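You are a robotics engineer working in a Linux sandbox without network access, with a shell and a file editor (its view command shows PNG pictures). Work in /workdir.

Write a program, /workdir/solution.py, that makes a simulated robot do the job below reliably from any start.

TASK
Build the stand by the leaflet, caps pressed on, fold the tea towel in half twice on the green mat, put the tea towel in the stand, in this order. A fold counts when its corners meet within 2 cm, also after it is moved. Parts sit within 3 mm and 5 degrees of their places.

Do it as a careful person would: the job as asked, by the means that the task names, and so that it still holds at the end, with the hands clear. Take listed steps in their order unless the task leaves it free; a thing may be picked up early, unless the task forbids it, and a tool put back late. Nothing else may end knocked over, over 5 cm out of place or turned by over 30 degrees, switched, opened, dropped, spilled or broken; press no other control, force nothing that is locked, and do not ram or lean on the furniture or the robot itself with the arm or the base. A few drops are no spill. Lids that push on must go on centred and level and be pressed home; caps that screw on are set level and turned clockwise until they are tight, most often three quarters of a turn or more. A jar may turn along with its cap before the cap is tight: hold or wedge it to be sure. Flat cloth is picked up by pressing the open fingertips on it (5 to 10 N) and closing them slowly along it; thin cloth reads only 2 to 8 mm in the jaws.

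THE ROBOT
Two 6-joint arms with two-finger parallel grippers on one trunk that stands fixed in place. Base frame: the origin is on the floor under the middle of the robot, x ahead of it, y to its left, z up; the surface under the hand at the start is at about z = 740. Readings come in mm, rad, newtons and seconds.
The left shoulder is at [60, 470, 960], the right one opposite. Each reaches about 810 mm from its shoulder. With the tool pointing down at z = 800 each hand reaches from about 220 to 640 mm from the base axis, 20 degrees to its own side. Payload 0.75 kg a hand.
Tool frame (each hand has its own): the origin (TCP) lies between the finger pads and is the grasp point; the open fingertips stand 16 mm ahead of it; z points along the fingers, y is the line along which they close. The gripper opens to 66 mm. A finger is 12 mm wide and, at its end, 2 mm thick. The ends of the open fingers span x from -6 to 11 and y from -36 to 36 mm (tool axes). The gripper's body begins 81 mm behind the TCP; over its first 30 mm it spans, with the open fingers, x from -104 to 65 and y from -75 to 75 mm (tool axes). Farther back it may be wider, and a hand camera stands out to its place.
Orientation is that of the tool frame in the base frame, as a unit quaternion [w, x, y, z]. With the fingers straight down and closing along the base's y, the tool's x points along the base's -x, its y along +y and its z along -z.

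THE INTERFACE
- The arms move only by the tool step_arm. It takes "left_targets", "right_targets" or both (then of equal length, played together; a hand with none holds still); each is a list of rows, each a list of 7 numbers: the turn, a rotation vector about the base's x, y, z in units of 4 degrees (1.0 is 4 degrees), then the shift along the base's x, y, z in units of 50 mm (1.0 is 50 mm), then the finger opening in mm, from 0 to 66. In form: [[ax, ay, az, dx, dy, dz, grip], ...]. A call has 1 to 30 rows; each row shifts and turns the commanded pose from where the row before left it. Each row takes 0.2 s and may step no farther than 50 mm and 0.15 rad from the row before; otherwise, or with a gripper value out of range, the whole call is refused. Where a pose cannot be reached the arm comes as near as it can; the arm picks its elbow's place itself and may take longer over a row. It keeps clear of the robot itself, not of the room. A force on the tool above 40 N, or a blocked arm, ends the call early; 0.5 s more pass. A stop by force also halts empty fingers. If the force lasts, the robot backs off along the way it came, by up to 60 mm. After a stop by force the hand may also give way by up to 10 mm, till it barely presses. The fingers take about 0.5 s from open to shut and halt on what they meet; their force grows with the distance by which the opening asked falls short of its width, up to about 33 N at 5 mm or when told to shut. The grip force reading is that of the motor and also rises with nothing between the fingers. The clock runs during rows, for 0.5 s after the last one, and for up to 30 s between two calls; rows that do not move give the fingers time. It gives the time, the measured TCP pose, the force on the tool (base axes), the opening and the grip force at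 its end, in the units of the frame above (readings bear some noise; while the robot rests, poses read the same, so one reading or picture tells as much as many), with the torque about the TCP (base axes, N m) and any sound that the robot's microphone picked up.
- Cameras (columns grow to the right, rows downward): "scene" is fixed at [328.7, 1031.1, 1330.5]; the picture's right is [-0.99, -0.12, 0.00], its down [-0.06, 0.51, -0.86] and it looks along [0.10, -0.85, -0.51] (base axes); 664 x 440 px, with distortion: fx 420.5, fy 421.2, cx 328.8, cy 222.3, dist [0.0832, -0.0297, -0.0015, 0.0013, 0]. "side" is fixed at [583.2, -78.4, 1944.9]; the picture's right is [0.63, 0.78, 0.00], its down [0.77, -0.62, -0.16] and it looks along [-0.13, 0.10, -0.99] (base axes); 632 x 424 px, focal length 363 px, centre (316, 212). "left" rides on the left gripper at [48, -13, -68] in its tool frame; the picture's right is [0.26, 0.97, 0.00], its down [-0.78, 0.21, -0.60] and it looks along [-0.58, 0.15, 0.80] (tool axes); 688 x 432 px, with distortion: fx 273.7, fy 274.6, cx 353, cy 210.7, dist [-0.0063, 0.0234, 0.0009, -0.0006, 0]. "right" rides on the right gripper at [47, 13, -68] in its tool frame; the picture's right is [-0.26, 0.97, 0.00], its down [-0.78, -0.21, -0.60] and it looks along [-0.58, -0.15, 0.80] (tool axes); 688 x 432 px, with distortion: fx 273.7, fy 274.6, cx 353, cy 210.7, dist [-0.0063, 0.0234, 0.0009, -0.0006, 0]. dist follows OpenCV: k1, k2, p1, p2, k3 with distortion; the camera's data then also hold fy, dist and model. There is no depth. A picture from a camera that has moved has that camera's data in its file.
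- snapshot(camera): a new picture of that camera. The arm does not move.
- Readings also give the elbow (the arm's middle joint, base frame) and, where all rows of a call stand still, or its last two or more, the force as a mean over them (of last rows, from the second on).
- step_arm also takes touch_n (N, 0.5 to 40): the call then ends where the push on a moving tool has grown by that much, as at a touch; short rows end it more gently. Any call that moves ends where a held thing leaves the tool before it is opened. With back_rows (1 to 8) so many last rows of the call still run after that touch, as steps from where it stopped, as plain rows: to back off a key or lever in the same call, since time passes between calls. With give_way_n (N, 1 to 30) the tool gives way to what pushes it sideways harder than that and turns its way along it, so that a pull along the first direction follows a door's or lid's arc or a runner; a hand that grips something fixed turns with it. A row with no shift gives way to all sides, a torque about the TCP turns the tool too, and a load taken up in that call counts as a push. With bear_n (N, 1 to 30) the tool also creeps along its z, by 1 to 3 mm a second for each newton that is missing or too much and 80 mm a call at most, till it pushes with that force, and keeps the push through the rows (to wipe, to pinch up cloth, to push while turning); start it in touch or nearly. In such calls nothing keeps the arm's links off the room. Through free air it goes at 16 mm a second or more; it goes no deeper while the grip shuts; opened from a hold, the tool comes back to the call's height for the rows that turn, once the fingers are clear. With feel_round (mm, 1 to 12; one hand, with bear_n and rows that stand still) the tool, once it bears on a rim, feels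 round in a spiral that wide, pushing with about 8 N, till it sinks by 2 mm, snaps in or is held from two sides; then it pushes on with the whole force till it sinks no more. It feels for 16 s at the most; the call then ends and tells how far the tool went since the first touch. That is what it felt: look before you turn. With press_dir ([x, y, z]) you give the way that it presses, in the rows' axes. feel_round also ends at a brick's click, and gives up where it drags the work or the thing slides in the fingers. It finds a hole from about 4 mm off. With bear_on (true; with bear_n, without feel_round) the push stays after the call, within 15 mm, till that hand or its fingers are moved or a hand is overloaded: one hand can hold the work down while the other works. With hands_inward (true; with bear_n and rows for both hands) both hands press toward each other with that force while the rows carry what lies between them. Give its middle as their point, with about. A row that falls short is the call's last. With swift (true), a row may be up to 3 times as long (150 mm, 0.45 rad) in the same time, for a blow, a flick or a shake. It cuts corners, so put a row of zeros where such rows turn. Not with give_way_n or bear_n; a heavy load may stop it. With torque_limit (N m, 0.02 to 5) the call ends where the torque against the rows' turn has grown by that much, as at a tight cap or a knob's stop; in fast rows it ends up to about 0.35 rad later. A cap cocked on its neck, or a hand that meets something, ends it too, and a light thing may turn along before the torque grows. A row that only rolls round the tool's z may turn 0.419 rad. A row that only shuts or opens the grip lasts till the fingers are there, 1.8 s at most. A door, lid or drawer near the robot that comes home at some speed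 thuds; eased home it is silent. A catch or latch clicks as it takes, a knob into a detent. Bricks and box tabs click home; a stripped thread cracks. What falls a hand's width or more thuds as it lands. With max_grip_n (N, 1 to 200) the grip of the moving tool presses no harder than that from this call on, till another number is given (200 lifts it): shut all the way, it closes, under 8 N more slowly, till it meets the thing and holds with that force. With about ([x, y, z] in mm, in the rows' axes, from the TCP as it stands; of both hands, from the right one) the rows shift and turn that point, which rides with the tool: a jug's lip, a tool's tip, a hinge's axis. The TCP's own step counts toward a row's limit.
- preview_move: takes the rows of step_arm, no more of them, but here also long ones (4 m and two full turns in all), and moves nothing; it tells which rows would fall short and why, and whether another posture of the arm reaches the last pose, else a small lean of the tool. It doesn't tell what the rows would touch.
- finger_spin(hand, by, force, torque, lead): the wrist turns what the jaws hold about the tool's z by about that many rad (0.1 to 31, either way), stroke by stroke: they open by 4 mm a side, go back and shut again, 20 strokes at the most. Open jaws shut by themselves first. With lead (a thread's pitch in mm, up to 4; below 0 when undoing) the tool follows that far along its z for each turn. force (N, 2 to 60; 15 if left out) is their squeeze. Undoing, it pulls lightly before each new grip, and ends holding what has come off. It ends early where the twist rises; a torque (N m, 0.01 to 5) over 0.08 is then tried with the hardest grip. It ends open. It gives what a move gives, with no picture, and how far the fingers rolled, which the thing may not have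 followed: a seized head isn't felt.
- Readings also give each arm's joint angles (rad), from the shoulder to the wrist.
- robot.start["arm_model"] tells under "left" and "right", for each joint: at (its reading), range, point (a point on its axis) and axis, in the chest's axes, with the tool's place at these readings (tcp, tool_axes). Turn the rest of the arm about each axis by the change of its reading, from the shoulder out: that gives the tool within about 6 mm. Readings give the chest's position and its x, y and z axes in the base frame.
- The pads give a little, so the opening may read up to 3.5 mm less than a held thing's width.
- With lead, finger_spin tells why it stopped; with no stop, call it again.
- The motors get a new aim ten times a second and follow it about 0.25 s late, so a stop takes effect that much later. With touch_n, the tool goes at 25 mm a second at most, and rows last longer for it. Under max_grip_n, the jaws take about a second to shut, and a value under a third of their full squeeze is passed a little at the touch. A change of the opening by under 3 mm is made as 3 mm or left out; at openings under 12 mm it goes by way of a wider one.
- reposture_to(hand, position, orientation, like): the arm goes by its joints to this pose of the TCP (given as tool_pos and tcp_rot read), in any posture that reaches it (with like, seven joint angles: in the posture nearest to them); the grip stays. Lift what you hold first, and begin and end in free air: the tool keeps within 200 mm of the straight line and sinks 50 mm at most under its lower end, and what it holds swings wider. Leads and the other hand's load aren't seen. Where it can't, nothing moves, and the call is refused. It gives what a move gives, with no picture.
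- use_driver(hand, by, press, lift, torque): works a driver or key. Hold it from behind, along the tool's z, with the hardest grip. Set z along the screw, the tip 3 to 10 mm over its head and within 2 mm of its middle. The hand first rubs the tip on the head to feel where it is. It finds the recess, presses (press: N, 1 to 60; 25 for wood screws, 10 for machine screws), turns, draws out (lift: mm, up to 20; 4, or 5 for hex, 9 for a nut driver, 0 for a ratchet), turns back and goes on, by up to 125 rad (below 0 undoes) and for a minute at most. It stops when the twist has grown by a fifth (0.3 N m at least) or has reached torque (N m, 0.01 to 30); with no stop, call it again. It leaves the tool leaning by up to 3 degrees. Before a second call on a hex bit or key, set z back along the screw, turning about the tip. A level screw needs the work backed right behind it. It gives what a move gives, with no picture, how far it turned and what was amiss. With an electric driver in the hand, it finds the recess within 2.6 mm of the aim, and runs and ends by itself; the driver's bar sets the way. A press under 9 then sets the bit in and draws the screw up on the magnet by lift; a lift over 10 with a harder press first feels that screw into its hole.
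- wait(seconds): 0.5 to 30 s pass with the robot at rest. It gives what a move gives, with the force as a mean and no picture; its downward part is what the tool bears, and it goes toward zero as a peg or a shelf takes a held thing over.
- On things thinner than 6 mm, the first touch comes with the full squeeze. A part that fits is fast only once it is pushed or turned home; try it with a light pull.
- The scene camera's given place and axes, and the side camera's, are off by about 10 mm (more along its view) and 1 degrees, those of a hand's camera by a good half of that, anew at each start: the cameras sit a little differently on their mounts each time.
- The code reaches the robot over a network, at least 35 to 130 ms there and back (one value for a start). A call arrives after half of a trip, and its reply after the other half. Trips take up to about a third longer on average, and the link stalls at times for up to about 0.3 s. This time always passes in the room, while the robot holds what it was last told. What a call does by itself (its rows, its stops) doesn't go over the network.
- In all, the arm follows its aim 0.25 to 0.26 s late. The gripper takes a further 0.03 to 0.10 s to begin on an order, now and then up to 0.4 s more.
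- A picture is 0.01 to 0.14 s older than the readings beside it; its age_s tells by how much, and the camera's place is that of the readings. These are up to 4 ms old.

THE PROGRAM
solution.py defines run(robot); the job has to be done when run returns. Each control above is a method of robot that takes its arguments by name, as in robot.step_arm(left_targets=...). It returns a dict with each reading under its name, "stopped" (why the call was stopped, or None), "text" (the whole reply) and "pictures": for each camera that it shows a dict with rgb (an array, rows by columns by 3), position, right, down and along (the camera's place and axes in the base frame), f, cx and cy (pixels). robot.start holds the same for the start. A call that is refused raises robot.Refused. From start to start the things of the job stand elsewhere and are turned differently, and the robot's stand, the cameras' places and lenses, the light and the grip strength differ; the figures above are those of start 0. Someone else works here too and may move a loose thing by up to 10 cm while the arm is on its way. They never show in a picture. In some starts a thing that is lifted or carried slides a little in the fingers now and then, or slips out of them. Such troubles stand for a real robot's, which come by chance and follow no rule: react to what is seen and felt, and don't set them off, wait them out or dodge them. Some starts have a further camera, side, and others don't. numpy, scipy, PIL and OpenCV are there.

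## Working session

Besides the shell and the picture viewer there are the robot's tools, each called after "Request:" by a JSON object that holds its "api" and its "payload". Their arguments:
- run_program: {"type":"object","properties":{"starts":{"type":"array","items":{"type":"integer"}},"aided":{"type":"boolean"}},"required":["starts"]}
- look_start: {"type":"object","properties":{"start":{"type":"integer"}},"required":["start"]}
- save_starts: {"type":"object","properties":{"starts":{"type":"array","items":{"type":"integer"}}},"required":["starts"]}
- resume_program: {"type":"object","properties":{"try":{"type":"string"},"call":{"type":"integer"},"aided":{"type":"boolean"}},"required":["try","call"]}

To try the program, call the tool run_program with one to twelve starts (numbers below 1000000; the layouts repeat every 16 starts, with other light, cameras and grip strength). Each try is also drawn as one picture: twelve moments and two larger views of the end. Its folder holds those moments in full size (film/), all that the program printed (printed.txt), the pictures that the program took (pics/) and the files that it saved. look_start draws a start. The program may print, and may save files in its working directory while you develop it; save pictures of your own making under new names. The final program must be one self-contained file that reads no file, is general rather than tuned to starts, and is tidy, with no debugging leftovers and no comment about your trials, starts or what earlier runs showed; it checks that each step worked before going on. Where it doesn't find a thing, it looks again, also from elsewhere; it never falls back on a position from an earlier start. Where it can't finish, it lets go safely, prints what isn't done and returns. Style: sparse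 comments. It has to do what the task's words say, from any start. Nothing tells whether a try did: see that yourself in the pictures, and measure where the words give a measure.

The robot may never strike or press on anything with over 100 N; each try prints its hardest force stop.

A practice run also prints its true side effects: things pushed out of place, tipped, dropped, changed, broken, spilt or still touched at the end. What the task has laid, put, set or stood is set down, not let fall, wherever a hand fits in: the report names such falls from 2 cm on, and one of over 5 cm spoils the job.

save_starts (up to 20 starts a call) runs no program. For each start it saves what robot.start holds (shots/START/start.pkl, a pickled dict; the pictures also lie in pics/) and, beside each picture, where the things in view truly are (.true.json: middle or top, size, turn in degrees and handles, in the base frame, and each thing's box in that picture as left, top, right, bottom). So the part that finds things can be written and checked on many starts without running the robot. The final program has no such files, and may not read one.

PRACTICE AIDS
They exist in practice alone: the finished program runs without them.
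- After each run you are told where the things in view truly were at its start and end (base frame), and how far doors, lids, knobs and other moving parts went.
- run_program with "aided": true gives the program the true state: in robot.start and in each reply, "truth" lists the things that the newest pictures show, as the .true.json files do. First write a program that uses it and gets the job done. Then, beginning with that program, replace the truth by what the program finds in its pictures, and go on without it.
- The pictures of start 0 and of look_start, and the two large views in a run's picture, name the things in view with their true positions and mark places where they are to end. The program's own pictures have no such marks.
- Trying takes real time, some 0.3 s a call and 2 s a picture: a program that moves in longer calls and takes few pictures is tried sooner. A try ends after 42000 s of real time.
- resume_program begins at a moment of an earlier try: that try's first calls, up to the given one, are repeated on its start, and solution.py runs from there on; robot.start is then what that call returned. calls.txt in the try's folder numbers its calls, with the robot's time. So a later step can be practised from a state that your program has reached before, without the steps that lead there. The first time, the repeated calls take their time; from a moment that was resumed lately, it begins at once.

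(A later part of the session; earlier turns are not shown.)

```bash
cd /workdir && cat src/e_find.py src/f_hand.py
```

```text
# ---------------------------------------------------------------- the parts and how they are found

SLAT_WIDTH, SLAT_HEIGHT, HOLE, HOLE_INSET = 18.0, 11.0, 4.85, 10.0
BASE, TRAY = TABLE + 12.0, TABLE + 9.0
DOWEL_X, DOWEL_Y, DOWEL, RED_TOP, WOOD_TOP = 130.0, 100.0, 3.95, 55.0, 67.0
CAP_HEIGHT, SIGN_TOP, SLATS_TOP = 19.0, 53.0, 44.0
MAT, TOWEL, STRIP, FOLDED = np.array([[170.0, 240.0], [140.0, 200.0], [70.0, 200.0], [70.0, 100.0]])
HALF_TURN = frame(axes=rz(np.pi))


class Bar:
    """A kind of slat. Its frame lies in the middle of its underside, with x along it."""

    def __init__(self, name, colour, length, sign=()):
        self.name, self.colour, self.length = name, colour, length
        self.span = length - 2 * HOLE_INSET
        self.block = np.array([[-length / 2, -SLAT_WIDTH / 2, 0], [length / 2, SLAT_WIDTH / 2, SLAT_HEIGHT]])
        self.holes = np.array([[side * self.span / 2, 0, SLAT_HEIGHT] for side in (-1, 1)])
        self.shape = Shape([self.block, *sign], rings=[(*hole, HOLE) for hole in self.holes])


LONG, SHORT = Bar('long slat', WOOD, 280.0), Bar('short slat', TEAL, 220.0)
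BOARD = Bar('price board', DARK, 220.0, [[[-80, -3.8, SLAT_HEIGHT], [80, 3.8, SIGN_TOP]]])


def discs(*profile):
    return np.concatenate([ring(0, 0, z, radius, np.arange(28) * np.pi / 14)[0] for z, radius in profile])


# The cap's frame lies in its middle, with z toward its head; the stub's lies in the top of a red dowel.
CAP = [discs((-9.5, 11), (4, 11)), discs((4, 11), (6.5, 12), (8.5, 11.3), (9.5, 9.3))]
STUB = [discs((SLATS_TOP - RED_TOP, DOWEL), (-1, DOWEL), (0, DOWEL - 0.8))]


def stand_shape(screens=()):
    """The stand's frame lies in the middle of the base's top, with x toward the wooden dowels."""
    rods = [(x, y, 0, WOOD_TOP if x > 0 else RED_TOP, DOWEL) for x in (-DOWEL_X, DOWEL_X) for y in (-DOWEL_Y, DOWEL_Y)]
    return Shape([[[-143, -113, -12], [143, 113, 0]]], rods, screens=screens)


def share_of(colour, points, shots):
    """Which share of the points has that colour, going by the pictures that see them."""
    seen = np.array([shot.colour_at(points) for shot in shots])
    return (seen == colour).sum(0).sum(-1) / np.maximum((seen > 0).sum(0).sum(-1), 1)


def best_outline(chart, merits, outside, size, band, turns):
    """The level pose (height zero) of the outline with the most merit just inside it and the least just outside.

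    outside(x, y) tells how far a point lies outside it. Also gives the share of the outline that the merits bear out.
    """
    reach = int((size + band) / chart.cell)
    x, y = np.meshgrid(*[np.arange(-reach, reach + 1) * chart.cell] * 2)
    peaks = []
    for turn in turns:
        c, s = np.cos(turn), np.sin(turn)
        out = outside(c * x + s * y, c * y - s * x)
        mask = (-np.clip(2 * out / chart.cell, -1, 1) * (np.abs(out) < band)).astype(np.float32)
        merit = cv2.filter2D(merits.astype(np.float32), -1, mask, borderType=cv2.BORDER_CONSTANT) / np.abs(mask).sum()
        peaks.append((merit.max(), turn, chart.place(np.unravel_index(merit.argmax(), merit.shape)[::-1])))
    share, turn, spot = max(peaks, key=lambda peak: peak[0])
    return frame(at_height(spot, 0), rz(turn)), share


def best_rectangle(chart, merits, half_x, half_y, band, step):
    return best_outline(chart, merits, lambda x, y: np.maximum(np.abs(x) - half_x, np.abs(y) - half_y),
                        np.hypot(half_x, half_y), band, rad(np.arange(-90, 90, step)))


def find_holes(shot, chart, z):
    """Dark spots in wood or teal: (colour, place)."""
    holes, turns = [], np.arange(8) * np.pi / 4
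    green = lookup(shot.smooth[..., 1] * shot.clear, chart.pixels(shot, z))
    around = np.sort([np.roll(green, (6.8 / chart.cell * toward(turn)[:2]).round().astype(int), (1, 0))
                      for turn in turns], axis=0)
    depth = cv2.GaussianBlur(green, (0, 0), 2.2 / chart.cell) / (around[1:4].mean(0) + 1)
    lowest = (depth == cv2.erode(depth, np.ones((11, 11)))) & (depth < 0.9) & (around[0] > 0)
    for spot in chart.place(np.argwhere(lowest)[:, ::-1]):
        rim = shot.colour_at(ring(*spot, z, 7.0, turns)[0])
        if shot.colour_at([[*spot, z]])[0] not in (UNSEEN, RED):
            holes += [(colour, at_height(spot, z)) for colour in (WOOD, TEAL) if (rim == colour).sum() >= 5]
    return holes


def slat_guesses(shot, bar, holes):
    """Poses in which the bar might lie, going by two of the holes, or by one and the edges that run from it."""
    eye, line = shot.camera[:3, 3], np.linspace(12, bar.span - 40, 30)[:, None]
    for first, second in itertools.combinations(holes, 2):
        scale = bar.span / norm(second - first)
        middle = eye + scale * ((first + second) / 2 - eye) - SLAT_HEIGHT * UP
        if -8 < middle[2] - TABLE < 35 and share_of(bar.colour, first + line * unit(second - first), [shot]) > 0.6:
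            yield frame(middle, rz(bearing(second - first)))
    axes = np.array([rz(turn) for turn in rad(np.arange(0, 360, 0.5))])
    for spot in holes:
        lanes = [spot + line * axes[:, None, :, 0] + side * axes[:, None, :, 1] for side in (-13, -5, 5, 13)]
        shades = [lookup(shot.smooth * shot.clear[..., None], shot.project(lane)) for lane in lanes]
        seen = np.min(shades, axis=(0, 3)) > 0
        steps = [np.minimum(norm(a - b, axis=2) / (norm(a + b, axis=2) + 1), 0.08) for a, b in (shades[:2], shades[2:])]
        filled = np.minimum(share_of(bar.colour, lanes[1], [shot]), share_of(bar.colour, lanes[2], [shot]))
        best = (filled + (seen * sum(steps)).sum(1) / (seen.sum(1) + 3)).argmax()
        for level in (TABLE, TRAY) if filled[best] > 0.7 else ():
            hole = eye + (spot - eye) * (level + SLAT_HEIGHT - eye[2]) / (spot[2] - eye[2])
            yield frame(hole + bar.span / 2 * axes[best, :, 0] - SLAT_HEIGHT * UP, axes[best])


def find_slats(shots, low, high):
    """The slats that lie flat in a region: (bar, pose, merit), best first. One end may be covered."""
    chart, found = Chart(low, high, 1.0), []
    every = {shot: find_holes(shot, chart, TRAY + 7) for shot in shots}
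    marks = {shot: shot.project([spot for _, spot in holes]) for shot, holes in every.items() if holes}
    for shot, holes in every.items():
        for bar in (LONG, SHORT):
            spine, spread = np.linspace(*bar.holes, 30), np.array([2, 2, 2, 0.1, 0.5, 1])
            for guess in slat_guesses(shot, bar, [spot for colour, spot in holes if colour == bar.colour]):
                pose, support = fit(bar.shape, guess, [shot], spread)
                if support > 0.5 and len(shots) > 1:
                    pose, support = fit(bar.shape, pose, shots, spread)
                colours = np.array([other.colour_at(apply(pose, spine)) for other in shots])
                if support > 0.5 and (colours == bar.colour).any(0).sum() > 10:
                    matched = sum(any(norm(pixels - other.project(hole), axis=1).min() < 4 for other, pixels in marks.items())
                                  for hole in apply(pose, bar.holes))
                    found.append((bar, pose, support * np.sqrt(np.mean(colours.any(0))) * (0.6 + 0.2 * matched)))
    slats = []
    for bar, pose, merit in sorted(found, key=lambda slat: -slat[2]):
        if not any(lies_along(bar, pose, other, 14 if merit > 0.7 else 24) for _, other, _ in slats):
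            slats.append((bar, pose, merit))
    return slats


def lies_along(bar, pose, other, within):
    ends = apply(inverse(other) @ pose, bar.holes)
    return abs(ends[:, 1].mean()) < within and abs(ends[:, 0].mean()) < bar.span / 2 and np.ptp(ends[:, 1]) < 50


def find_board(shot, near):
    """The price board standing within reach of a pose, and its merit. Its lettering faces its own y."""
    grey = shot.smooth.max(2)
    dark = (grey < 0.42 * np.percentile(grey[shot.clear > 0], 90)) & (shot.colours == DARK)
    merits = (2.0 * cv2.morphologyEx(dark.astype(np.uint8), cv2.MORPH_CLOSE, np.ones((9, 9))) - 1) * shot.clear
    chart = Chart(near[:2, 3] - 250, near[:2, 3] + 250, 2.0)
    level = raised(best_rectangle(chart, lookup(merits, chart.pixels(shot, near[2, 3] + 15)), 108, 14, 14, 1.0)[0], near[2, 3])
    options = []
    for across in range(-15, 16, 3):
        pose = search(BOARD.shape, level @ frame([0, across, 0]), [shot], np.array([6, 1.5, 0, 0, 0, 1.5]), 1500)
        options.append(fit(BOARD.shape, pose, [shot], np.array([2, 2, 2, 0.1, 0.3, 1])))
    pose, support = max(options, key=lambda option: (merits * shot.cover(BOARD.shape.corners, option[0])).sum())
    side = np.sign(apply(inverse(pose), shot.camera[:3, 3])[1])
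    face = apply(pose, [[x, 3.8 * side, z] for x in range(-70, 70, 2) for z in range(22, 44, 2)])
    shades = lookup(grey, shot.project(face))
    lettered = np.mean(shades > 1.6 * np.percentile(shades, 25)) > 0.06
    say('   board', pose[:3, 3], support, float(np.mean(shades > 1.6 * np.percentile(shades, 25))))  #dev
    filled = merits[shot.cover(BOARD.shape.corners, pose) > 0].mean()
    return pose if lettered == (side > 0) else pose @ HALF_TURN, support * (filled > 0.6)


def squared(held):
    """The pose in the hand that the pads give a bar: midway between them and parallel to them."""
    along, across = unit(held[:3, 0] * [1, 0, 1]), np.sign(held[1, 1]) * np.array([0, 1, 0])
    return frame(held[:3, 3] * [1, 0, 1], np.c_[along, across, np.cross(along, across)])


def pivoted(held, angle):
    pads = np.array([1.0, 0.0, 11.0])
    return frame(pads, ry(angle)) @ shifted(held, -pads)


def pivot_in_hand(shot, bar, held):
    """How far a held bar has turned between the pads, going by its far hole or the edges of its sign."""
    if bar is BOARD:
        pose, _ = fit(bar.shape, shot.tool @ held, [shot], np.array([0.01, 0.1, 0.01, 0.01, 5, 0.01]))
        say('      pivot', float(deg(turn_of(inverse(shot.tool) @ pose @ inverse(held))[1])), _)  #dev
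        return turn_of(inverse(shot.tool) @ pose @ inverse(held))[1]
    angles = rad(np.arange(-10, 10, 0.04))
    line = [[-np.sign(held[0, 0]) * (bar.span / 2 + x), y, SLAT_HEIGHT] for x in range(-9, 10) for y in (-1.5, 0, 1.5)]
    pixels = shot.project([apply(shot.tool @ pivoted(held, angle), line) for angle in angles])
    shades = lookup(shot.smooth[..., 1], pixels).reshape(len(angles), -1, 3).mean(2) + 5
    depth = shades[:, 5:14].mean(1) / np.minimum(shades[:, :4].mean(1), shades[:, 15:].mean(1))
    say('      pivot', float(deg(angles[depth.argmin()])), float(depth.min()))  #dev
    return angles[depth.argmin()]


def find_stand(shots, low, high):
    """The stand's rough pose, and whether its red dowels are where that puts them."""
    chart = Chart(low, high, 3.0)
    colours = chart.colours(shots, BASE)
    pale = np.select([colours == PALE, (colours == WOOD) | (colours == GREEN) | (colours == RED)], [1, -1], 0)
    pose, shape = raised(best_rectangle(chart, pale, 143, 113, 20, 2.0)[0], BASE), stand_shape()
    pose = search(shape, pose, shots, np.array([6, 6, 0, 0, 0, 2]))
    pose, _ = fit(shape, pose, shots, np.array([3, 3, 2, 0.2, 0.2, 1]))
    shafts = [[-DOWEL_X, y, z] for y in (-DOWEL_Y, DOWEL_Y) for z in range(10, 54, 3)]
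    pose = max((pose, pose @ HALF_TURN), key=lambda option: share_of(RED, apply(option, shafts), shots))
    return pose, share_of(RED, apply(pose, shafts), shots)


def solid_red(red, scale):
    """The parts of a red mask, at scale pixels to the mm, that are as broad as a cap; printed lines are not."""
    _, labels, stats, _ = cv2.connectedComponentsWithStats((~red).astype(np.uint8), connectivity=4)
    filled = (red | (stats[labels, cv2.CC_STAT_AREA] < 80 * scale ** 2)).astype(np.uint8)
    size = int(8 * scale) * 2 + 1
    core = cv2.morphologyEx(filled, cv2.MORPH_OPEN, cv2.getStructuringElement(cv2.MORPH_ELLIPSE, (size, size)))
    return filled & cv2.dilate(core, np.ones((int(scale) * 2 + 1,) * 2))


def find_caps(shots, low, high):
    """Rough places of the red blobs of a cap's size."""
    level, chart, caps = TRAY + 8, Chart(low, high, 1.0), []
    for shot in shots:
        colours = lookup(shot.colours, chart.pixels(shot, level), cv2.INTER_NEAREST)
        _, _, stats, middles = cv2.connectedComponentsWithStats(solid_red(colours == RED, 1.0))
        for area, spot in zip(stats[1:, cv2.CC_STAT_AREA], chart.place(middles[1:])):
            if area < 1400:
                caps.append((norm(spot - shot.camera[:2, 3]), at_height(spot, level)))
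    kept = []
    for _, spot in sorted(caps, key=lambda cap: cap[0]):
        if all(norm(spot - other) > 22 for other in kept):
            kept.append(spot)
    return kept


def red_near(shot, centre, reach):
    return (shot.colours == RED) & (shot.cover([discs((-reach, reach), (reach, reach))], frame(centre)) > 0)


def match(solids, pose, shots, blobs, steps):
    """Moves pose along x, y, z and about z until its outlines best cover the blobs; returns it and the overlap."""
    def overlap(pose):
        masks = [shot.cover(solids, pose) & shot.clear for shot in shots]
        both = sum(cv2.countNonZero(mask & blob) for mask, blob in zip(masks, blobs))
        return both / max(sum(map(cv2.countNonZero, masks + blobs)) - both, 1)

    blobs, best = [blob.astype(np.uint8) for blob in blobs], -1.0
    moves = [move for move in np.r_[np.diag(steps), -np.diag(steps)] if move.any()]
    for share in (1, 0.5, 0.25, 0.1, 0.05):
        for _ in range(12):
            options = [frame(pose[:3, 3] + share * move[:3], rz(rad(share * move[3])) @ pose[:3, :3]) for move in moves]
            score, option = max(((overlap(option), option) for option in [pose] + options), key=lambda pair: pair[0])
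            if score <= best:
                break
            best, pose = score, option
    return pose, best


def cap_pose(shots, spot):
    """The pose of the cap at spot, upright, on its side or on its head, and how well it fits."""
    blobs = [solid_red(red_near(shot, spot, 26), shot.lens[0, 0] / norm(spot - shot.camera[:3, 3])) for shot in shots]
    pose, overlap = match(CAP, frame(spot), shots, blobs, [3, 3, 3, 0])
    options = [match(CAP, frame(pose[:3, 3], axes), shots, blobs, [1, 1, 1, turn])
               for axes, turn in [(rx(np.pi), 0)] + [(rz(rad(turn)) @ ry(rad(86)), 15) for turn in range(0, 360, 60)]]
    other = max(options, key=lambda option: option[1])
    say('   cap', pose[:3, 3], overlap, np.array([option[1] for option in options]))  #dev
    return other if other[1] > overlap + 0.015 else (pose, overlap)


def find_mat(shots):
    chart = Chart((200, -520), (780, 460), 4.0)
    colours = chart.colours(shots, TABLE)
    return raised(best_rectangle(chart, 1.0 * (colours == GREEN) - (colours == WOOD), *MAT, 20, 2.0)[0], CLOTH)


class ClothView:
    """Tells cloth from what it lies on in some pictures. Poses of cloth are level."""

    def __init__(self, shots, mat):
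        self.shots, self.mat = shots, mat

    def merits(self, chart):
        colours = chart.colours(self.shots, CLOTH)
        local = apply(inverse(self.mat), np.stack([chart.x, chart.y, 0 * chart.x], -1))
        on_mat = (np.abs(local[..., :2]) < MAT - 6).all(-1)
        return np.select([(colours == PALE) | (colours == RED), on_mat & (colours == WOOD),
                          (colours == UNSEEN) | on_mat & (colours == DARK)], [1, 1, 0], -1)

    def whole(self, half):
        """The rectangle of cloth with these half sizes, x pointing away from the robot, and how well it fits."""
        chart = Chart((150, -480), (780, 460), 3.0)
        pose, share = best_rectangle(chart, self.merits(chart), *half, 24, 2.0)
        return raised(pose, CLOTH), share

    def edges(self, guess, outside, size, reach):
        """Moves an outline, by up to about reach, onto that of the cloth."""
        chart = Chart(guess[:2, 3] - size - reach, guess[:2, 3] + size + reach, 1.0 if size < 120 else 2.0)
        turns = bearing(guess[:, 0]) + rad(np.arange(-12, 13, 2 if size < 120 else 1))
        pose, share = best_outline(chart, self.merits(chart), outside, size, 8, turns)
        return raised(pose, CLOTH), share * (norm(pose[:2, 3] - guess[:2, 3]) < 1.4 * reach)

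    def corner(self, guess, side, leg, reach):
        """The corner near guess, where the edge that x points out of meets the one on the given side."""
        def outside(x, y):
            return np.where(np.minimum(x, side * y) > -leg, np.maximum(x, side * y), np.inf)

        return self.edges(guess, outside, leg + 10, reach)

    def end(self, guess, half_width, leg, reach):
        """The middle of the end near guess, with x pointing out of it."""
        def outside(x, y):
            return np.where(x > -leg, np.maximum(x, np.abs(y) - half_width), np.inf)

        return self.edges(guess, outside, np.hypot(half_width, leg) + 10, reach)


# ---------------------------------------------------------------- looking, taking and setting down

CAMERA_TURN = rad(14.5)
CLEAR = TABLE + 145


def leaned(arm, pose, pivot=None, margin=0.1):
    """The pose, leaned away from the shoulder about pivot just enough to be in reach."""
    pivot = pose[:3, 3] if pivot is None else pivot
    axis = toward(arm.natural_heading(pivot) - np.pi / 2)
    for angle in rad(np.arange(0, 60, 2.0)):
        option = frame(pivot, spin(axis * angle)) @ shifted(pose, -pivot)
        if arm.margin(option) > margin:
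            return option
    return pose


def view_pose(arm, target, heading, distance, slant=9.0, tilt=0.0):
    """The camera faces heading and sees target slant degrees below its picture's top, tilt degrees off the vertical."""
    pose = tool_pose(target, heading - arm.side * CAMERA_TURN)
    sight = rz(heading) @ ry(np.pi - rad(slant)) @ UP
    pose = shifted(pose, -distance * sight - pose[:3, :3] @ arm.mount[:3, 3])
    pose = frame(target, spin(toward(heading - np.pi / 2) * rad(tilt - slant))) @ shifted(pose, -target)
    return leaned(arm, pose, target, 0.15)


def tip_pose(point, heading, pitch=0.0):
    """The tool with the lowest corner of its fingertips at point."""
    pose = tool_pose(point, heading, pitch)
    return shifted(pose, -pose[:3, :3] @ [8 * np.tanh(pitch * 8), 0, TIP])


def least_pitch(arm, point, heading, margin=0.12):
    for pitch in rad(np.arange(0, 41, 2.5)):
        if arm.margin(tip_pose(point, heading, pitch)) > margin:
            break
    return pitch


def handy(arm, point, heading):
    """heading or its opposite, whichever suits the wrist; it is biased toward the middle of the table."""
    best = arm.natural_heading(point) - 0.25 * arm.side
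    return best + wrap(heading - best, np.pi)


class Hands(Rig):
    """Moves that serve every kind of part."""

    def travel(self, arm, *poses, height=CLEAR, opening=None):
        """Goes to the first pose over the given height, and on through the others."""
        start, end = arm.goal, poses[0]
        over = [leaned(arm, raised(pose, height - pose[2, 3]), margin=0.0) for pose in (start, end) if pose[2, 3] < height - 1]
        if opening is not None and start[2, 3] < height - 1:
            self.move(arm, over.pop(0))
        arm.grip = arm.grip if opening is None else opening
        self.move(arm, *over, *poses)

    def rest(self, arm):
        self.travel(arm, tool_pose(arm.shoulder + [280, 0, 20], 0))

    def look(self, arm, target, heading, distance, slant=9.0, tilt=9.0, tag=''):
        self.travel(arm, view_pose(arm, target, heading, distance, slant, tilt), opening=OPEN if arm.grip else None)
        return self.shoot(arm, tag)

    def grasp(self, arm, pose, opening):
        """Comes down along the fingers and shuts them; returns the width held."""
        back = -pose[:3, 2]
        self.travel(arm, shifted(pose, 45 * back), shifted(pose, 22 * back), opening=opening)
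        self.settle(arm, within=2.5, tries=2)
        self.lower(arm, pose)
        return self.jaws(arm, 0)

    def lower(self, arm, pose):
        """Comes down to pose, the last of the way by the readings."""
        self.move(arm, raised(pose, 5), speed=50)
        for _ in range(2):
            left = arm.pose[2, 3] - pose[2, 3]
            if left > 1.2:
                self.sink(arm, [raised(arm.goal, -min(left - 0.3, 7))], arm.aim - arm.reading_for(arm.goal), 4.0)

    def let_go(self, arm, by=14.0):
        self.jaws(arm, min(arm.opening + by, OPEN))
        self.move(arm, leaned(arm, shifted(arm.goal, -30 * arm.goal[:3, 2]), margin=0.0), speed=100)

    def sink(self, arm, poses, bias, step):
        """Goes through poses in short rows, with the offset of the aim that home_in has found."""
        rows = []
        for a, b in zip([arm.goal] + poses, poses):
            count = int(norm((b - a)[:3, 3]) / step) + 1
            rows += [arm.reading_for(blend(a, b, (k + 1) / count)) + bias for k in range(count)]
        arm.goal = poses[-1]
        return self.send({arm: rows + rows[-1:]})

    def press(self, arm, forces, floor):
        """Pushes straight down with each force in turn, following what gives way until the tool is down to floor."""
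        for force in forces:
            arm.goal = frame(at_height(arm.goal[:3, 3], arm.pose[2, 3]), arm.goal[:3, :3])
            if arm.goal[2, 3] < floor:
                break
            aim = arm.pushing(arm.reading_for(arm.goal), force)
            stopped = self.send({arm: [(arm.aim + aim) / 2, aim, aim]})
            say('   press', force, (arm.pose - arm.goal)[:3, 3], deg(turn_of(arm.pose @ inverse(arm.goal))), arm.force)  #dev
            if stopped:
                self.resync(arm, arm.pose)
                break

    def drag(self, pulls, heading, depth):
        """Presses the open fingertips on spots and pulls them along: {arm: (from, to)}."""
        pitches = {arm: max(least_pitch(arm, spot, heading) for spot in ends) for arm, ends in pulls.items()}

        def poses(end, height):
            return {arm: [tip_pose(ends[end] + height * UP, heading, pitches[arm])] for arm, ends in pulls.items()}

        for arm in pulls:
            self.travel(arm, *poses(0, 40)[arm], *poses(0, 12)[arm], opening=OPEN)
        self.settle(*pulls, within=2)
        self.move_together(poses(0, -depth), speed=30)
        self.move_together(poses(1, -depth), speed=40, pressing=True)
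        self.move_together(poses(1, 50), speed=100)
```

```bash
cd /workdir && cat src/g_build.py
```

```text
# ---------------------------------------------------------------- building the stand

MIDDLE = np.array([430.0, 0.0, CLOTH])
SWAP = np.array([350.0, 0.0, CLOTH])
ACROSS = rz(np.pi / 2)
LEAFLET = [(LONG, frame([0, -DOWEL_Y, 0])), (LONG, frame([0, DOWEL_Y, 0])),
           (SHORT, frame([DOWEL_X, 0, 11], ACROSS)), (SHORT, frame([-DOWEL_X, 0, 11], ACROSS)),
           (LONG, frame([0, -DOWEL_Y, 22])), (LONG, frame([0, DOWEL_Y, 22])),
           (SHORT, frame([DOWEL_X, 0, 33], ACROSS)), (SHORT, frame([-DOWEL_X, 0, 33], ACROSS)),
           (BOARD, frame([DOWEL_X, 0, 44], ACROSS))]
LEFT_VIEWS = ((300, 420, 5), (410, 330, 5), (520, 430, 5), (640, 350, 12), (750, 400, 25))
RIGHT_VIEWS = ((330, -430, 5), (500, -380, 5))
LEFT_SIDE, RIGHT_SIDE = ((200, 60), (900, 780)), ((180, -780), (820, -100))
PECKS = np.array([[-0.5, 0, 0], [-0.5, 0, 0], [-2.2, 0, 0], [0, 1.7, 0], [0, -1.7, 0], [1.5, 0, 0], [-2, 2, 0], [-2, -2, 0]])


def spine(bar, pose):
    return apply(pose, np.linspace(*bar.holes, 40)[2:-2])


class Builder(Hands):
    """Puts the stand together. The left hand passes the parts to the right one by laying them on the towel."""

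    def __init__(self, robot):
        super().__init__(robot)
        self.mat, self.stand, self.board, self.slats, self.caps, self.built = None, None, None, [], [], []

    def prepare(self):
        shots = []
        for arm in self.arms:
            self.resync(arm, tool_pose(arm.shoulder + [260, 0, 40], 0))
        for arm in self.arms:
            for pose in calibration_poses(arm, MIDDLE):
                self.move(arm, pose)
                shots.append(self.shoot(arm, 'cal'))
            self.rest(arm)
        if calibrate(self.arms, shots, MIDDLE) > 1:
            raise Trouble('the hand cameras could not be calibrated')
        self.mat = find_mat(shots)

    def survey(self, arm, views):
        return [self.look(arm, np.array([x, y, TRAY]), 0, 370, 10, tilt, 'survey') for x, y, tilt in views]

    def survey_slats(self):
        shots = self.survey(self.left, LEFT_VIEWS)
        self.slats, self.caps = find_slats(shots, *LEFT_SIDE), find_caps(shots, *LEFT_SIDE)
        say('SLATS', *['%s(%d,%d,%d)%.2f' % (bar.name[0], *pose[:3, 3], merit) for bar, pose, merit in self.slats], np.array(self.caps).ravel())  #dev

    def survey_stand(self):
        shots = self.survey(self.right, RIGHT_VIEWS)
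        self.stand, reds = find_stand(shots, *RIGHT_SIDE)
        if reds < 0.3:
            raise Trouble('the base of the stand was not found')
        return shots

    def stand_shape(self):
        corners = [apply(spot, block) for bar, spot in self.built for block in bar.shape.blocks]
        return stand_shape([(pair.min(0), pair.max(0)) for pair in corners])

    def measure_stand(self, bar=None, held=None):
        """Brings the stand's pose up to date from two close views."""
        for _ in range(2):
            ahead = bearing(self.stand[:, 0])
            shots = [self.look(self.right, apply(self.stand, spot), ahead + turn, 270, 12, tilt, 'stand')
                     for spot, turn, tilt in (([-100, 60, 0], -0.2, 16), ([100, -60, 0], 1.5, 18))]
            if bar:
                shots = [shot.without(bar.shape.corners, shot.tool @ held) for shot in shots]
            shape = self.stand_shape()
            pose = search(shape, self.stand, shots, np.array([6, 6, 0, 0, 0, 2]))
            pose, support = fit(shape, pose, shots, np.array([3, 3, 1, 0.1, 0.1, 1]))
            say('STAND', pose[:3, 3], float(deg(bearing(pose[:, 0]))), support, 'moved', (inverse(self.stand) @ pose)[:3, 3], deg(turn_of(inverse(self.stand) @ pose)))  #dev
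            keep('stand', self.calls, pose, len(self.built))  #dev
            if support > 0.6:
                self.stand = pose
                return shots
            self.survey_stand()
        raise Trouble('the stand was not found')

    def stand_stays(self, bar, held):
        """Whether one more look finds the stand where it was."""
        shot = self.look(self.right, apply(self.stand, [-100, 60, 0]), bearing(self.stand[:, 0]) - 0.2, 230, 12, 16, 'check')
        shot = shot.without(bar.shape.corners, shot.tool @ held)
        pose, support = fit(self.stand_shape(), self.stand, [shot], np.array([1, 1, 0.3, 0.1, 0.1, 0.3]))
        say('   check', support, (inverse(self.stand) @ pose)[:3, 3])  #dev
        return support > 0.5 and norm((pose - self.stand)[:2, 3]) < 1.5

    def measure(self, arm, bar, guess):
        """The pose of the bar that lies nearest to guess, and the closest picture of it."""
        for _ in range(3):
            centre, shots = apply(guess, [0, 0, SLAT_HEIGHT]), []
            for distance, tilt in ((190, 9), (250, 20)):
                shots.append(self.look(arm, centre, handy(arm, centre, bearing(guess[:, 1])), distance, tilt=tilt, tag='bar'))
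                if bar is BOARD:
                    found = [find_board(shots[-1], guess)]
                else:
                    found = [slat[1:] for slat in find_slats(shots, centre[:2] - 220, centre[:2] + 220) if slat[0] is bar]
                found = [option for option in found if norm(option[0][:2, 3] - centre[:2]) < 130]
                pose, merit = min(found or [(guess, 0)], key=lambda option: norm(option[0][:2, 3] - centre[:2]))
                say('BAR', bar.name, pose[:3, 3], float(deg(bearing(pose[:, 0]))), float(merit), len(found))  #dev
                if merit > (0.55 if bar is BOARD else 0.7):
                    break
            if merit < 0.45:
                break
            if norm(pose[:2, 3] - centre[:2]) < 20:
                return pose, shots[0]
            guess = pose
        raise Trouble(f'a {bar.name} is not where it was')

    def take(self, arm, bar, pose):
        """Grips a bar in its middle; returns its pose in the hand."""
        tips = apply(pose, [0, 0, SIGN_TOP - 22 if bar is BOARD else 3.5])
        grip = tool_pose(tips + TIP * UP, handy(arm, tips, bearing(pose[:, 0])))
        grip = leaned(arm, grip, tips, margin=0.03)
        grip = raised(grip, 6 * np.abs(grip[2, :2]).sum())
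        width = self.grasp(arm, grip, 22 if bar is BOARD else 32)
        say('TAKE', arm.name, bar.name, width, (inverse(arm.pose) @ pose)[:3, 3], deg(np.arcsin(grip[2, :2])))  #dev
        if abs(width - (7 if bar is BOARD else 17)) > 2.5:
            self.let_go(arm)
            raise Trouble(f'the {arm.name} hand missed a {bar.name}')
        return squared(inverse(arm.pose) @ pose)

    def put(self, arm, held, pose, height, *by_way_of):
        """Sets the held thing down at pose, carrying it at the given height."""
        tool = pose @ inverse(held)
        self.travel(arm, *by_way_of, raised(tool, height - pose[2, 3]), raised(tool, 20), height=height + (tool - pose)[2, 3])
        self.lower(arm, tool)
        self.let_go(arm)

    def lay_on_swap(self, arm, bar, held, height):
        pose = frame(SWAP, rz(0 if held[0, 0] < 0 else np.pi))
        level = height + held[2, 3]
        self.put(arm, held, pose, height, frame([410, 0.8 * arm.goal[1, 3], level], arm.goal[:3, :3]))
        return pose

    def park_board(self, shots):
        """Moves the price board from the base to a bare spot of the table."""
        arm = self.right
        pose, _ = self.measure(arm, BOARD, self.stand @ frame(axes=ACROSS))
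        footprint = [[x, y, 0] for x in range(-120, 121, 10) for y in (-20, 0, 20)]
        spots = [raised(self.stand @ frame([x, y, 0]), TABLE - BASE) for x, y in ((0, -190), (40, -190), (80, -190), (0, -170))]
        spot = max(spots, key=lambda spot: min(share_of(WOOD, apply(spot, footprint), shots), 0.95))
        held = self.take(arm, BOARD, pose)
        self.board = spot if held[0, 0] < 0 else spot @ HALF_TURN
        self.put(arm, held, self.board, BASE + WOOD_TOP + 22)

    def bring_near(self, bar, pose):
        """Drags a slat that lies beyond a good grip toward the robot, as far as the table is bare."""
        arm = self.left
        centre = apply(pose, [0, 0, SLAT_HEIGHT])
        heading = arm.natural_heading(centre)
        heading += wrap(bearing(pose[:, 1]) - heading, np.pi)
        ahead = toward(heading)
        shot = self.look(arm, centre - 125 * ahead, heading, 260, 4, 4, 'lane')
        lanes = [spine(bar, shifted(pose, -step * ahead - SLAT_HEIGHT * UP)) for step in range(25, 130, 5)]
        by = -max(10 + 5 * np.cumprod([share_of(WOOD, lane, [shot]) > 0.9 for lane in lanes]).sum(), 20) * ahead
        say('DRAG', centre, by)  #dev
        self.drag({arm: (centre + 2 * ahead, centre + 2 * ahead + by)}, heading, 3)
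        return shifted(pose, by)

    def pass_slat(self, bar):
        """The left hand lays the nearest slat of a kind where the right one reaches it."""
        arm = self.left
        if not any(slat[0] is bar for slat in self.slats):
            self.survey_slats()
        options = [k for k, slat in enumerate(self.slats) if slat[0] is bar]
        if not options:
            raise Trouble(f'no {bar.name} was found')
        nearest = min(options, key=lambda k: (self.slats[k][2] < 0.75, norm(self.slats[k][1][:2, 3] - arm.shoulder[:2])))
        pose, shot = self.measure(arm, bar, self.slats.pop(nearest)[1])
        for _ in range(3):
            grip = leaned(arm, tool_pose(pose[:3, 3] + TIP * UP, bearing(pose[:, 0])), pose[:3, 3], margin=0.03)
            if abs(grip[2, 1]) < np.sin(rad(13)):
                break
            pose, shot = self.measure(arm, bar, self.bring_near(bar, pose))
        held = self.take(arm, bar, pose)
        covered = np.isin(shot.colour_at(spine(bar, pose)), (PALE, RED))
        end = 1 if pose[1, 0] < 0 else -1
        if covered[::-end][:3].all():
            say('COVERED', covered.astype(int))  #dev
            self.move(arm, raised(arm.goal, 4), shifted(raised(arm.goal, 4), -end * (40 + 7 * covered.sum()) * pose[:3, 0]), speed=80)
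        pose = self.lay_on_swap(arm, bar, held, TABLE + 48)
        self.rest(arm)
        return pose

    def take_to_mount(self, bar, guess):
        """The right hand takes a bar; returns its exact pose in the hand and the pivot that the camera reads for it."""
        arm = self.right
        pose, _ = self.measure(arm, bar, guess)
        if pose[:3, 0] @ guess[:3, 0] < 0:
            pose = pose @ HALF_TURN
        held = self.take(arm, bar, pose)
        shot = self.shoot(arm, 'ref')
        pose, support = fit(bar.shape, shot.tool @ held, [shot], np.array([0.01, 1, 0.1, 0.1, 0.1, 0.5]))
        held = inverse(shot.tool) @ pose
        say('HELD', held[:3, 3], float(deg(wrap(bearing(held[:, 0]), np.pi))), deg(held[2, :2]), support)  #dev
        return held, pivot_in_hand(shot, bar, held)

    def mount(self, bar, spot, held, zero):
        """Threads the held bar on its two dowels and lowers it to its place; False if it is still in the hand."""
        arm, first, ends = self.right, held, bar.holes * [1, 1, 0]
        tool = self.stand @ spot @ inverse(held)
        if bar is not BOARD and tool[:3, 0] @ toward(handy(arm, tool[:3, 3], heading_of(tool))) > 0:
            spot = spot @ HALF_TURN
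        tops = np.where(apply(spot, ends)[:, 0] > 0, WOOD_TOP, RED_TOP)
        entry = frame([0, 0, tops.mean() - spot[2, 3]], ry((tops[0] - tops[1]) / bar.span))

        def in_hand(tag):
            return pivoted(first, pivot_in_hand(self.shoot(arm, tag), bar, first) - zero)

        def heights():
            return apply(inverse(self.stand) @ arm.pose @ held, ends)[:, 2]

        for attempt in range(3):
            if attempt or not self.stand_stays(bar, held):
                self.measure_stand(bar, held)
            place = self.stand @ spot
            place = shifted(place, rz(arm.natural_heading(place[:3, 3])) @ PECKS[self.misses % len(PECKS)])
            aim = place @ entry @ inverse(held)
            self.travel(arm, raised(aim, 20), height=BASE + WOOD_TOP + 20 + held[2, 3])
            if norm(turn_of(in_hand('hover') @ inverse(held))) > rad(0.8 if bar is BOARD else 0.4):
                say('SLID')  #dev
                return False
            bias = self.home_in(arm, raised(aim, 5), within=0.45)
            reached = arm.goal @ held @ inverse(entry)
            at = (apply(inverse(self.stand @ spot @ entry) @ arm.pose @ held, ends) - ends).ravel()  #dev
            stopped = self.sink(arm, [raised(arm.goal, aim[2, 3] - 7 - arm.goal[2, 3])], bias, 2.5)
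            if not stopped and heights().mean() > tops.mean() - 4.5:
                self.press(arm, [6, 10], tops.mean() - 5 + aim[2, 3] - (aim @ held)[2, 3] + self.stand[2, 3])
            held = in_hand('engaged')
            say('PECK', bar.name, PECKS[self.misses % len(PECKS)], heights() - tops, at, (apply(inverse(self.stand @ spot @ entry) @ arm.pose @ held, ends) - ends).ravel())  #dev
            if not stopped and (heights() < tops - 2.5).all():
                seat = frame(at_height(reached[:3, 3], place[2, 3]), rz(bearing(reached[:, 0]))) @ inverse(held)
                self.sink(arm, [raised(seat, max(tops.mean() - spot[2, 3] - 22, 2)), raised(seat, -2)], bias, 3.0)
                if heights().mean() > spot[2, 3] + 2:
                    self.press(arm, [6, 10], seat[2, 3] + 1)
                say('SEAT', heights() - spot[2, 3], arm.force, (inverse(self.stand @ spot) @ arm.pose @ held)[:3, 3])  #dev
                if heights().mean() < spot[2, 3] + 3.5:
                    self.let_go(arm)
                    return True
            self.misses += 1
            self.move(arm, raised(arm.goal, BASE + WOOD_TOP + 22 + held[2, 3] - arm.goal[2, 3]), speed=60)
            held = in_hand('lifted')
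            if norm(turn_of(held @ inverse(first))) > rad(5):
                break
        return False

    def add(self, bar, spot):
        self.misses = 0
        guess = self.board if bar is BOARD else self.pass_slat(bar)
        for _ in range(6):
            held, zero = self.take_to_mount(bar, guess)
            if self.mount(bar, spot, held, zero):
                self.built.append((bar, spot))
                shots = self.measure_stand()
                say('BUILT', len(self.built), float(share_of(bar.colour, spine(bar, self.stand @ spot), shots)), 'call', self.calls)  #dev
                return
            if bar is BOARD:
                self.put(self.right, held, guess, BASE + WOOD_TOP + 22)
            else:
                guess = self.lay_on_swap(self.right, bar, held, BASE + WOOD_TOP + 22)
        raise Trouble(f'a {bar.name} does not go on its dowels')

    def measure_cap(self, arm, spot):
        for _ in range(3):
            heading = arm.natural_heading(spot)
            shots = [self.look(arm, spot, heading, 160, 14, 12, 'cap')]
            found = find_caps(shots, spot[:2] - 130, spot[:2] + 130)
            if not found:
                break
            aimed, spot = spot, min(found, key=lambda cap: norm(cap - spot))
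            if norm(aimed - spot) < 25:
                shots.append(self.look(arm, spot, heading - arm.side * 0.5, 190, 14, 38, 'cap'))
                pose, overlap = cap_pose(shots, spot)
                say('CAP', pose[:3, 3], pose[:3, 2], overlap)  #dev
                if overlap > 0.8:
                    return pose
        raise Trouble('a cap is not where it was')

    def take_cap(self, arm, pose, grip):
        width = self.grasp(arm, grip, 38)
        say('TAKE cap', width, (inverse(arm.pose) @ pose)[:3, 3], deg(np.arcsin(grip[2, :2])))  #dev
        if not 19 < width < 25:
            self.let_go(arm)
            raise Trouble(f'the {arm.name} hand missed a cap')
        held = inverse(arm.pose) @ pose
        held[1, 3] = 0
        return held

    def take_upright_cap(self, arm, pose):
        tips = pose[:3, 3] - 4.5 * UP
        grip = leaned(arm, tool_pose(tips + TIP * UP, arm.natural_heading(tips)), pose[:3, 3] + 3 * UP, margin=0.03)
        return self.take_cap(arm, frame(pose[:3, 3], rz(heading_of(grip))), grip)

    def turn_cap(self, arm, pose):
        """Takes a cap that is not upright with the hand leaning one way and sets it down leaning the other."""
        centre, head = pose[:3, 3], pose[:3, 2]
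        heading = bearing(head) if head[2] > -0.9 else arm.natural_heading(centre)
        way = np.sign(toward(heading) @ toward(handy(arm, centre, heading)))
        grip = tool_pose(centre, handy(arm, centre, heading), -way * rad(33))
        grip = leaned(arm, shifted(grip, -9 * grip[:3, 2]), centre, margin=0.03)
        held = self.take_cap(arm, pose, grip)
        tool = tool_pose(SWAP, arm.natural_heading(SWAP) * 0.5, way * rad(35))
        place = frame(SWAP + 13 * UP, (tool @ held)[:3, :3])
        say('TURN', place[:3, 2])  #dev
        self.put(arm, held, place, TABLE + 55)
        return place[:3, 3]

    def pass_cap(self):
        """The left hand stands a cap where the right one reaches it."""
        arm = self.left
        if not self.caps:
            self.survey_slats()
        if not self.caps:
            raise Trouble('no cap was found')
        self.caps.sort(key=lambda spot: -norm(spot - arm.shoulder))
        spot = self.caps.pop()
        for _ in range(4):
            pose = self.measure_cap(arm, spot)
            if pose[2, 2] > 0.9:
                break
            spot = self.turn_cap(arm, pose)
        else:
            raise Trouble('a cap does not stand upright')
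        if norm(pose[:2, 3] - SWAP[:2]) > 35:
            held = self.take_upright_cap(arm, pose)
            pose = frame(SWAP + CAP_HEIGHT / 2 * UP, rz(arm.natural_heading(SWAP)))
            self.put(arm, held, pose, TABLE + 55)
        self.rest(arm)
        return pose[:3, 3]

    def add_cap(self, y):
        arm = self.right
        spot = self.pass_cap()
        held = self.take_upright_cap(arm, self.measure_cap(arm, spot))
        top = apply(self.stand, [-DOWEL_X, y, RED_TOP])
        heading = arm.natural_heading(top)
        shot = self.look(arm, top, heading, 125, 14, 10, 'stub')
        stub, overlap = match(STUB, frame(top), [shot], [red_near(shot, top - 5 * UP, 12)], [2, 2, 0, 0])
        cap = shot.tool @ held
        seen, covers = match(CAP, cap, [shot], [red_near(shot, cap[:3, 3], 15)], [1, 1, 0, 0])
        say('STUB', stub[:3, 3] - top, overlap, 'in hand', (inverse(cap) @ seen)[:3, 3], covers)  #dev
        aim = frame(stub[:3, 3] + CAP_HEIGHT / 2 * UP, rz(heading - arm.side * CAMERA_TURN)) @ inverse(held)
        self.move(arm, raised(aim, 22))
        bias = self.home_in(arm, raised(aim, 4), within=0.3)
        self.shoot(arm, 'hovercap')
        self.sink(arm, [raised(arm.goal, -4)], bias, 1.0)
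        arm.goal = aim
        say('   touch', (arm.pose - aim)[:3, 3], arm.force)  #dev
        self.press(arm, [3, 6, 10, 14, 18, 22, 26, 26], 0)
        self.shoot(arm, 'pressed')
        self.press(arm, [3], 0)
        self.let_go(arm)
        seat = apply(self.stand, [-DOWEL_X, y, SLATS_TOP + CAP_HEIGHT / 2])
        pose = self.measure_cap(arm, seat)
        say('CAPPED', pose[:3, 3] - seat)  #dev
        self.measure_stand()
```

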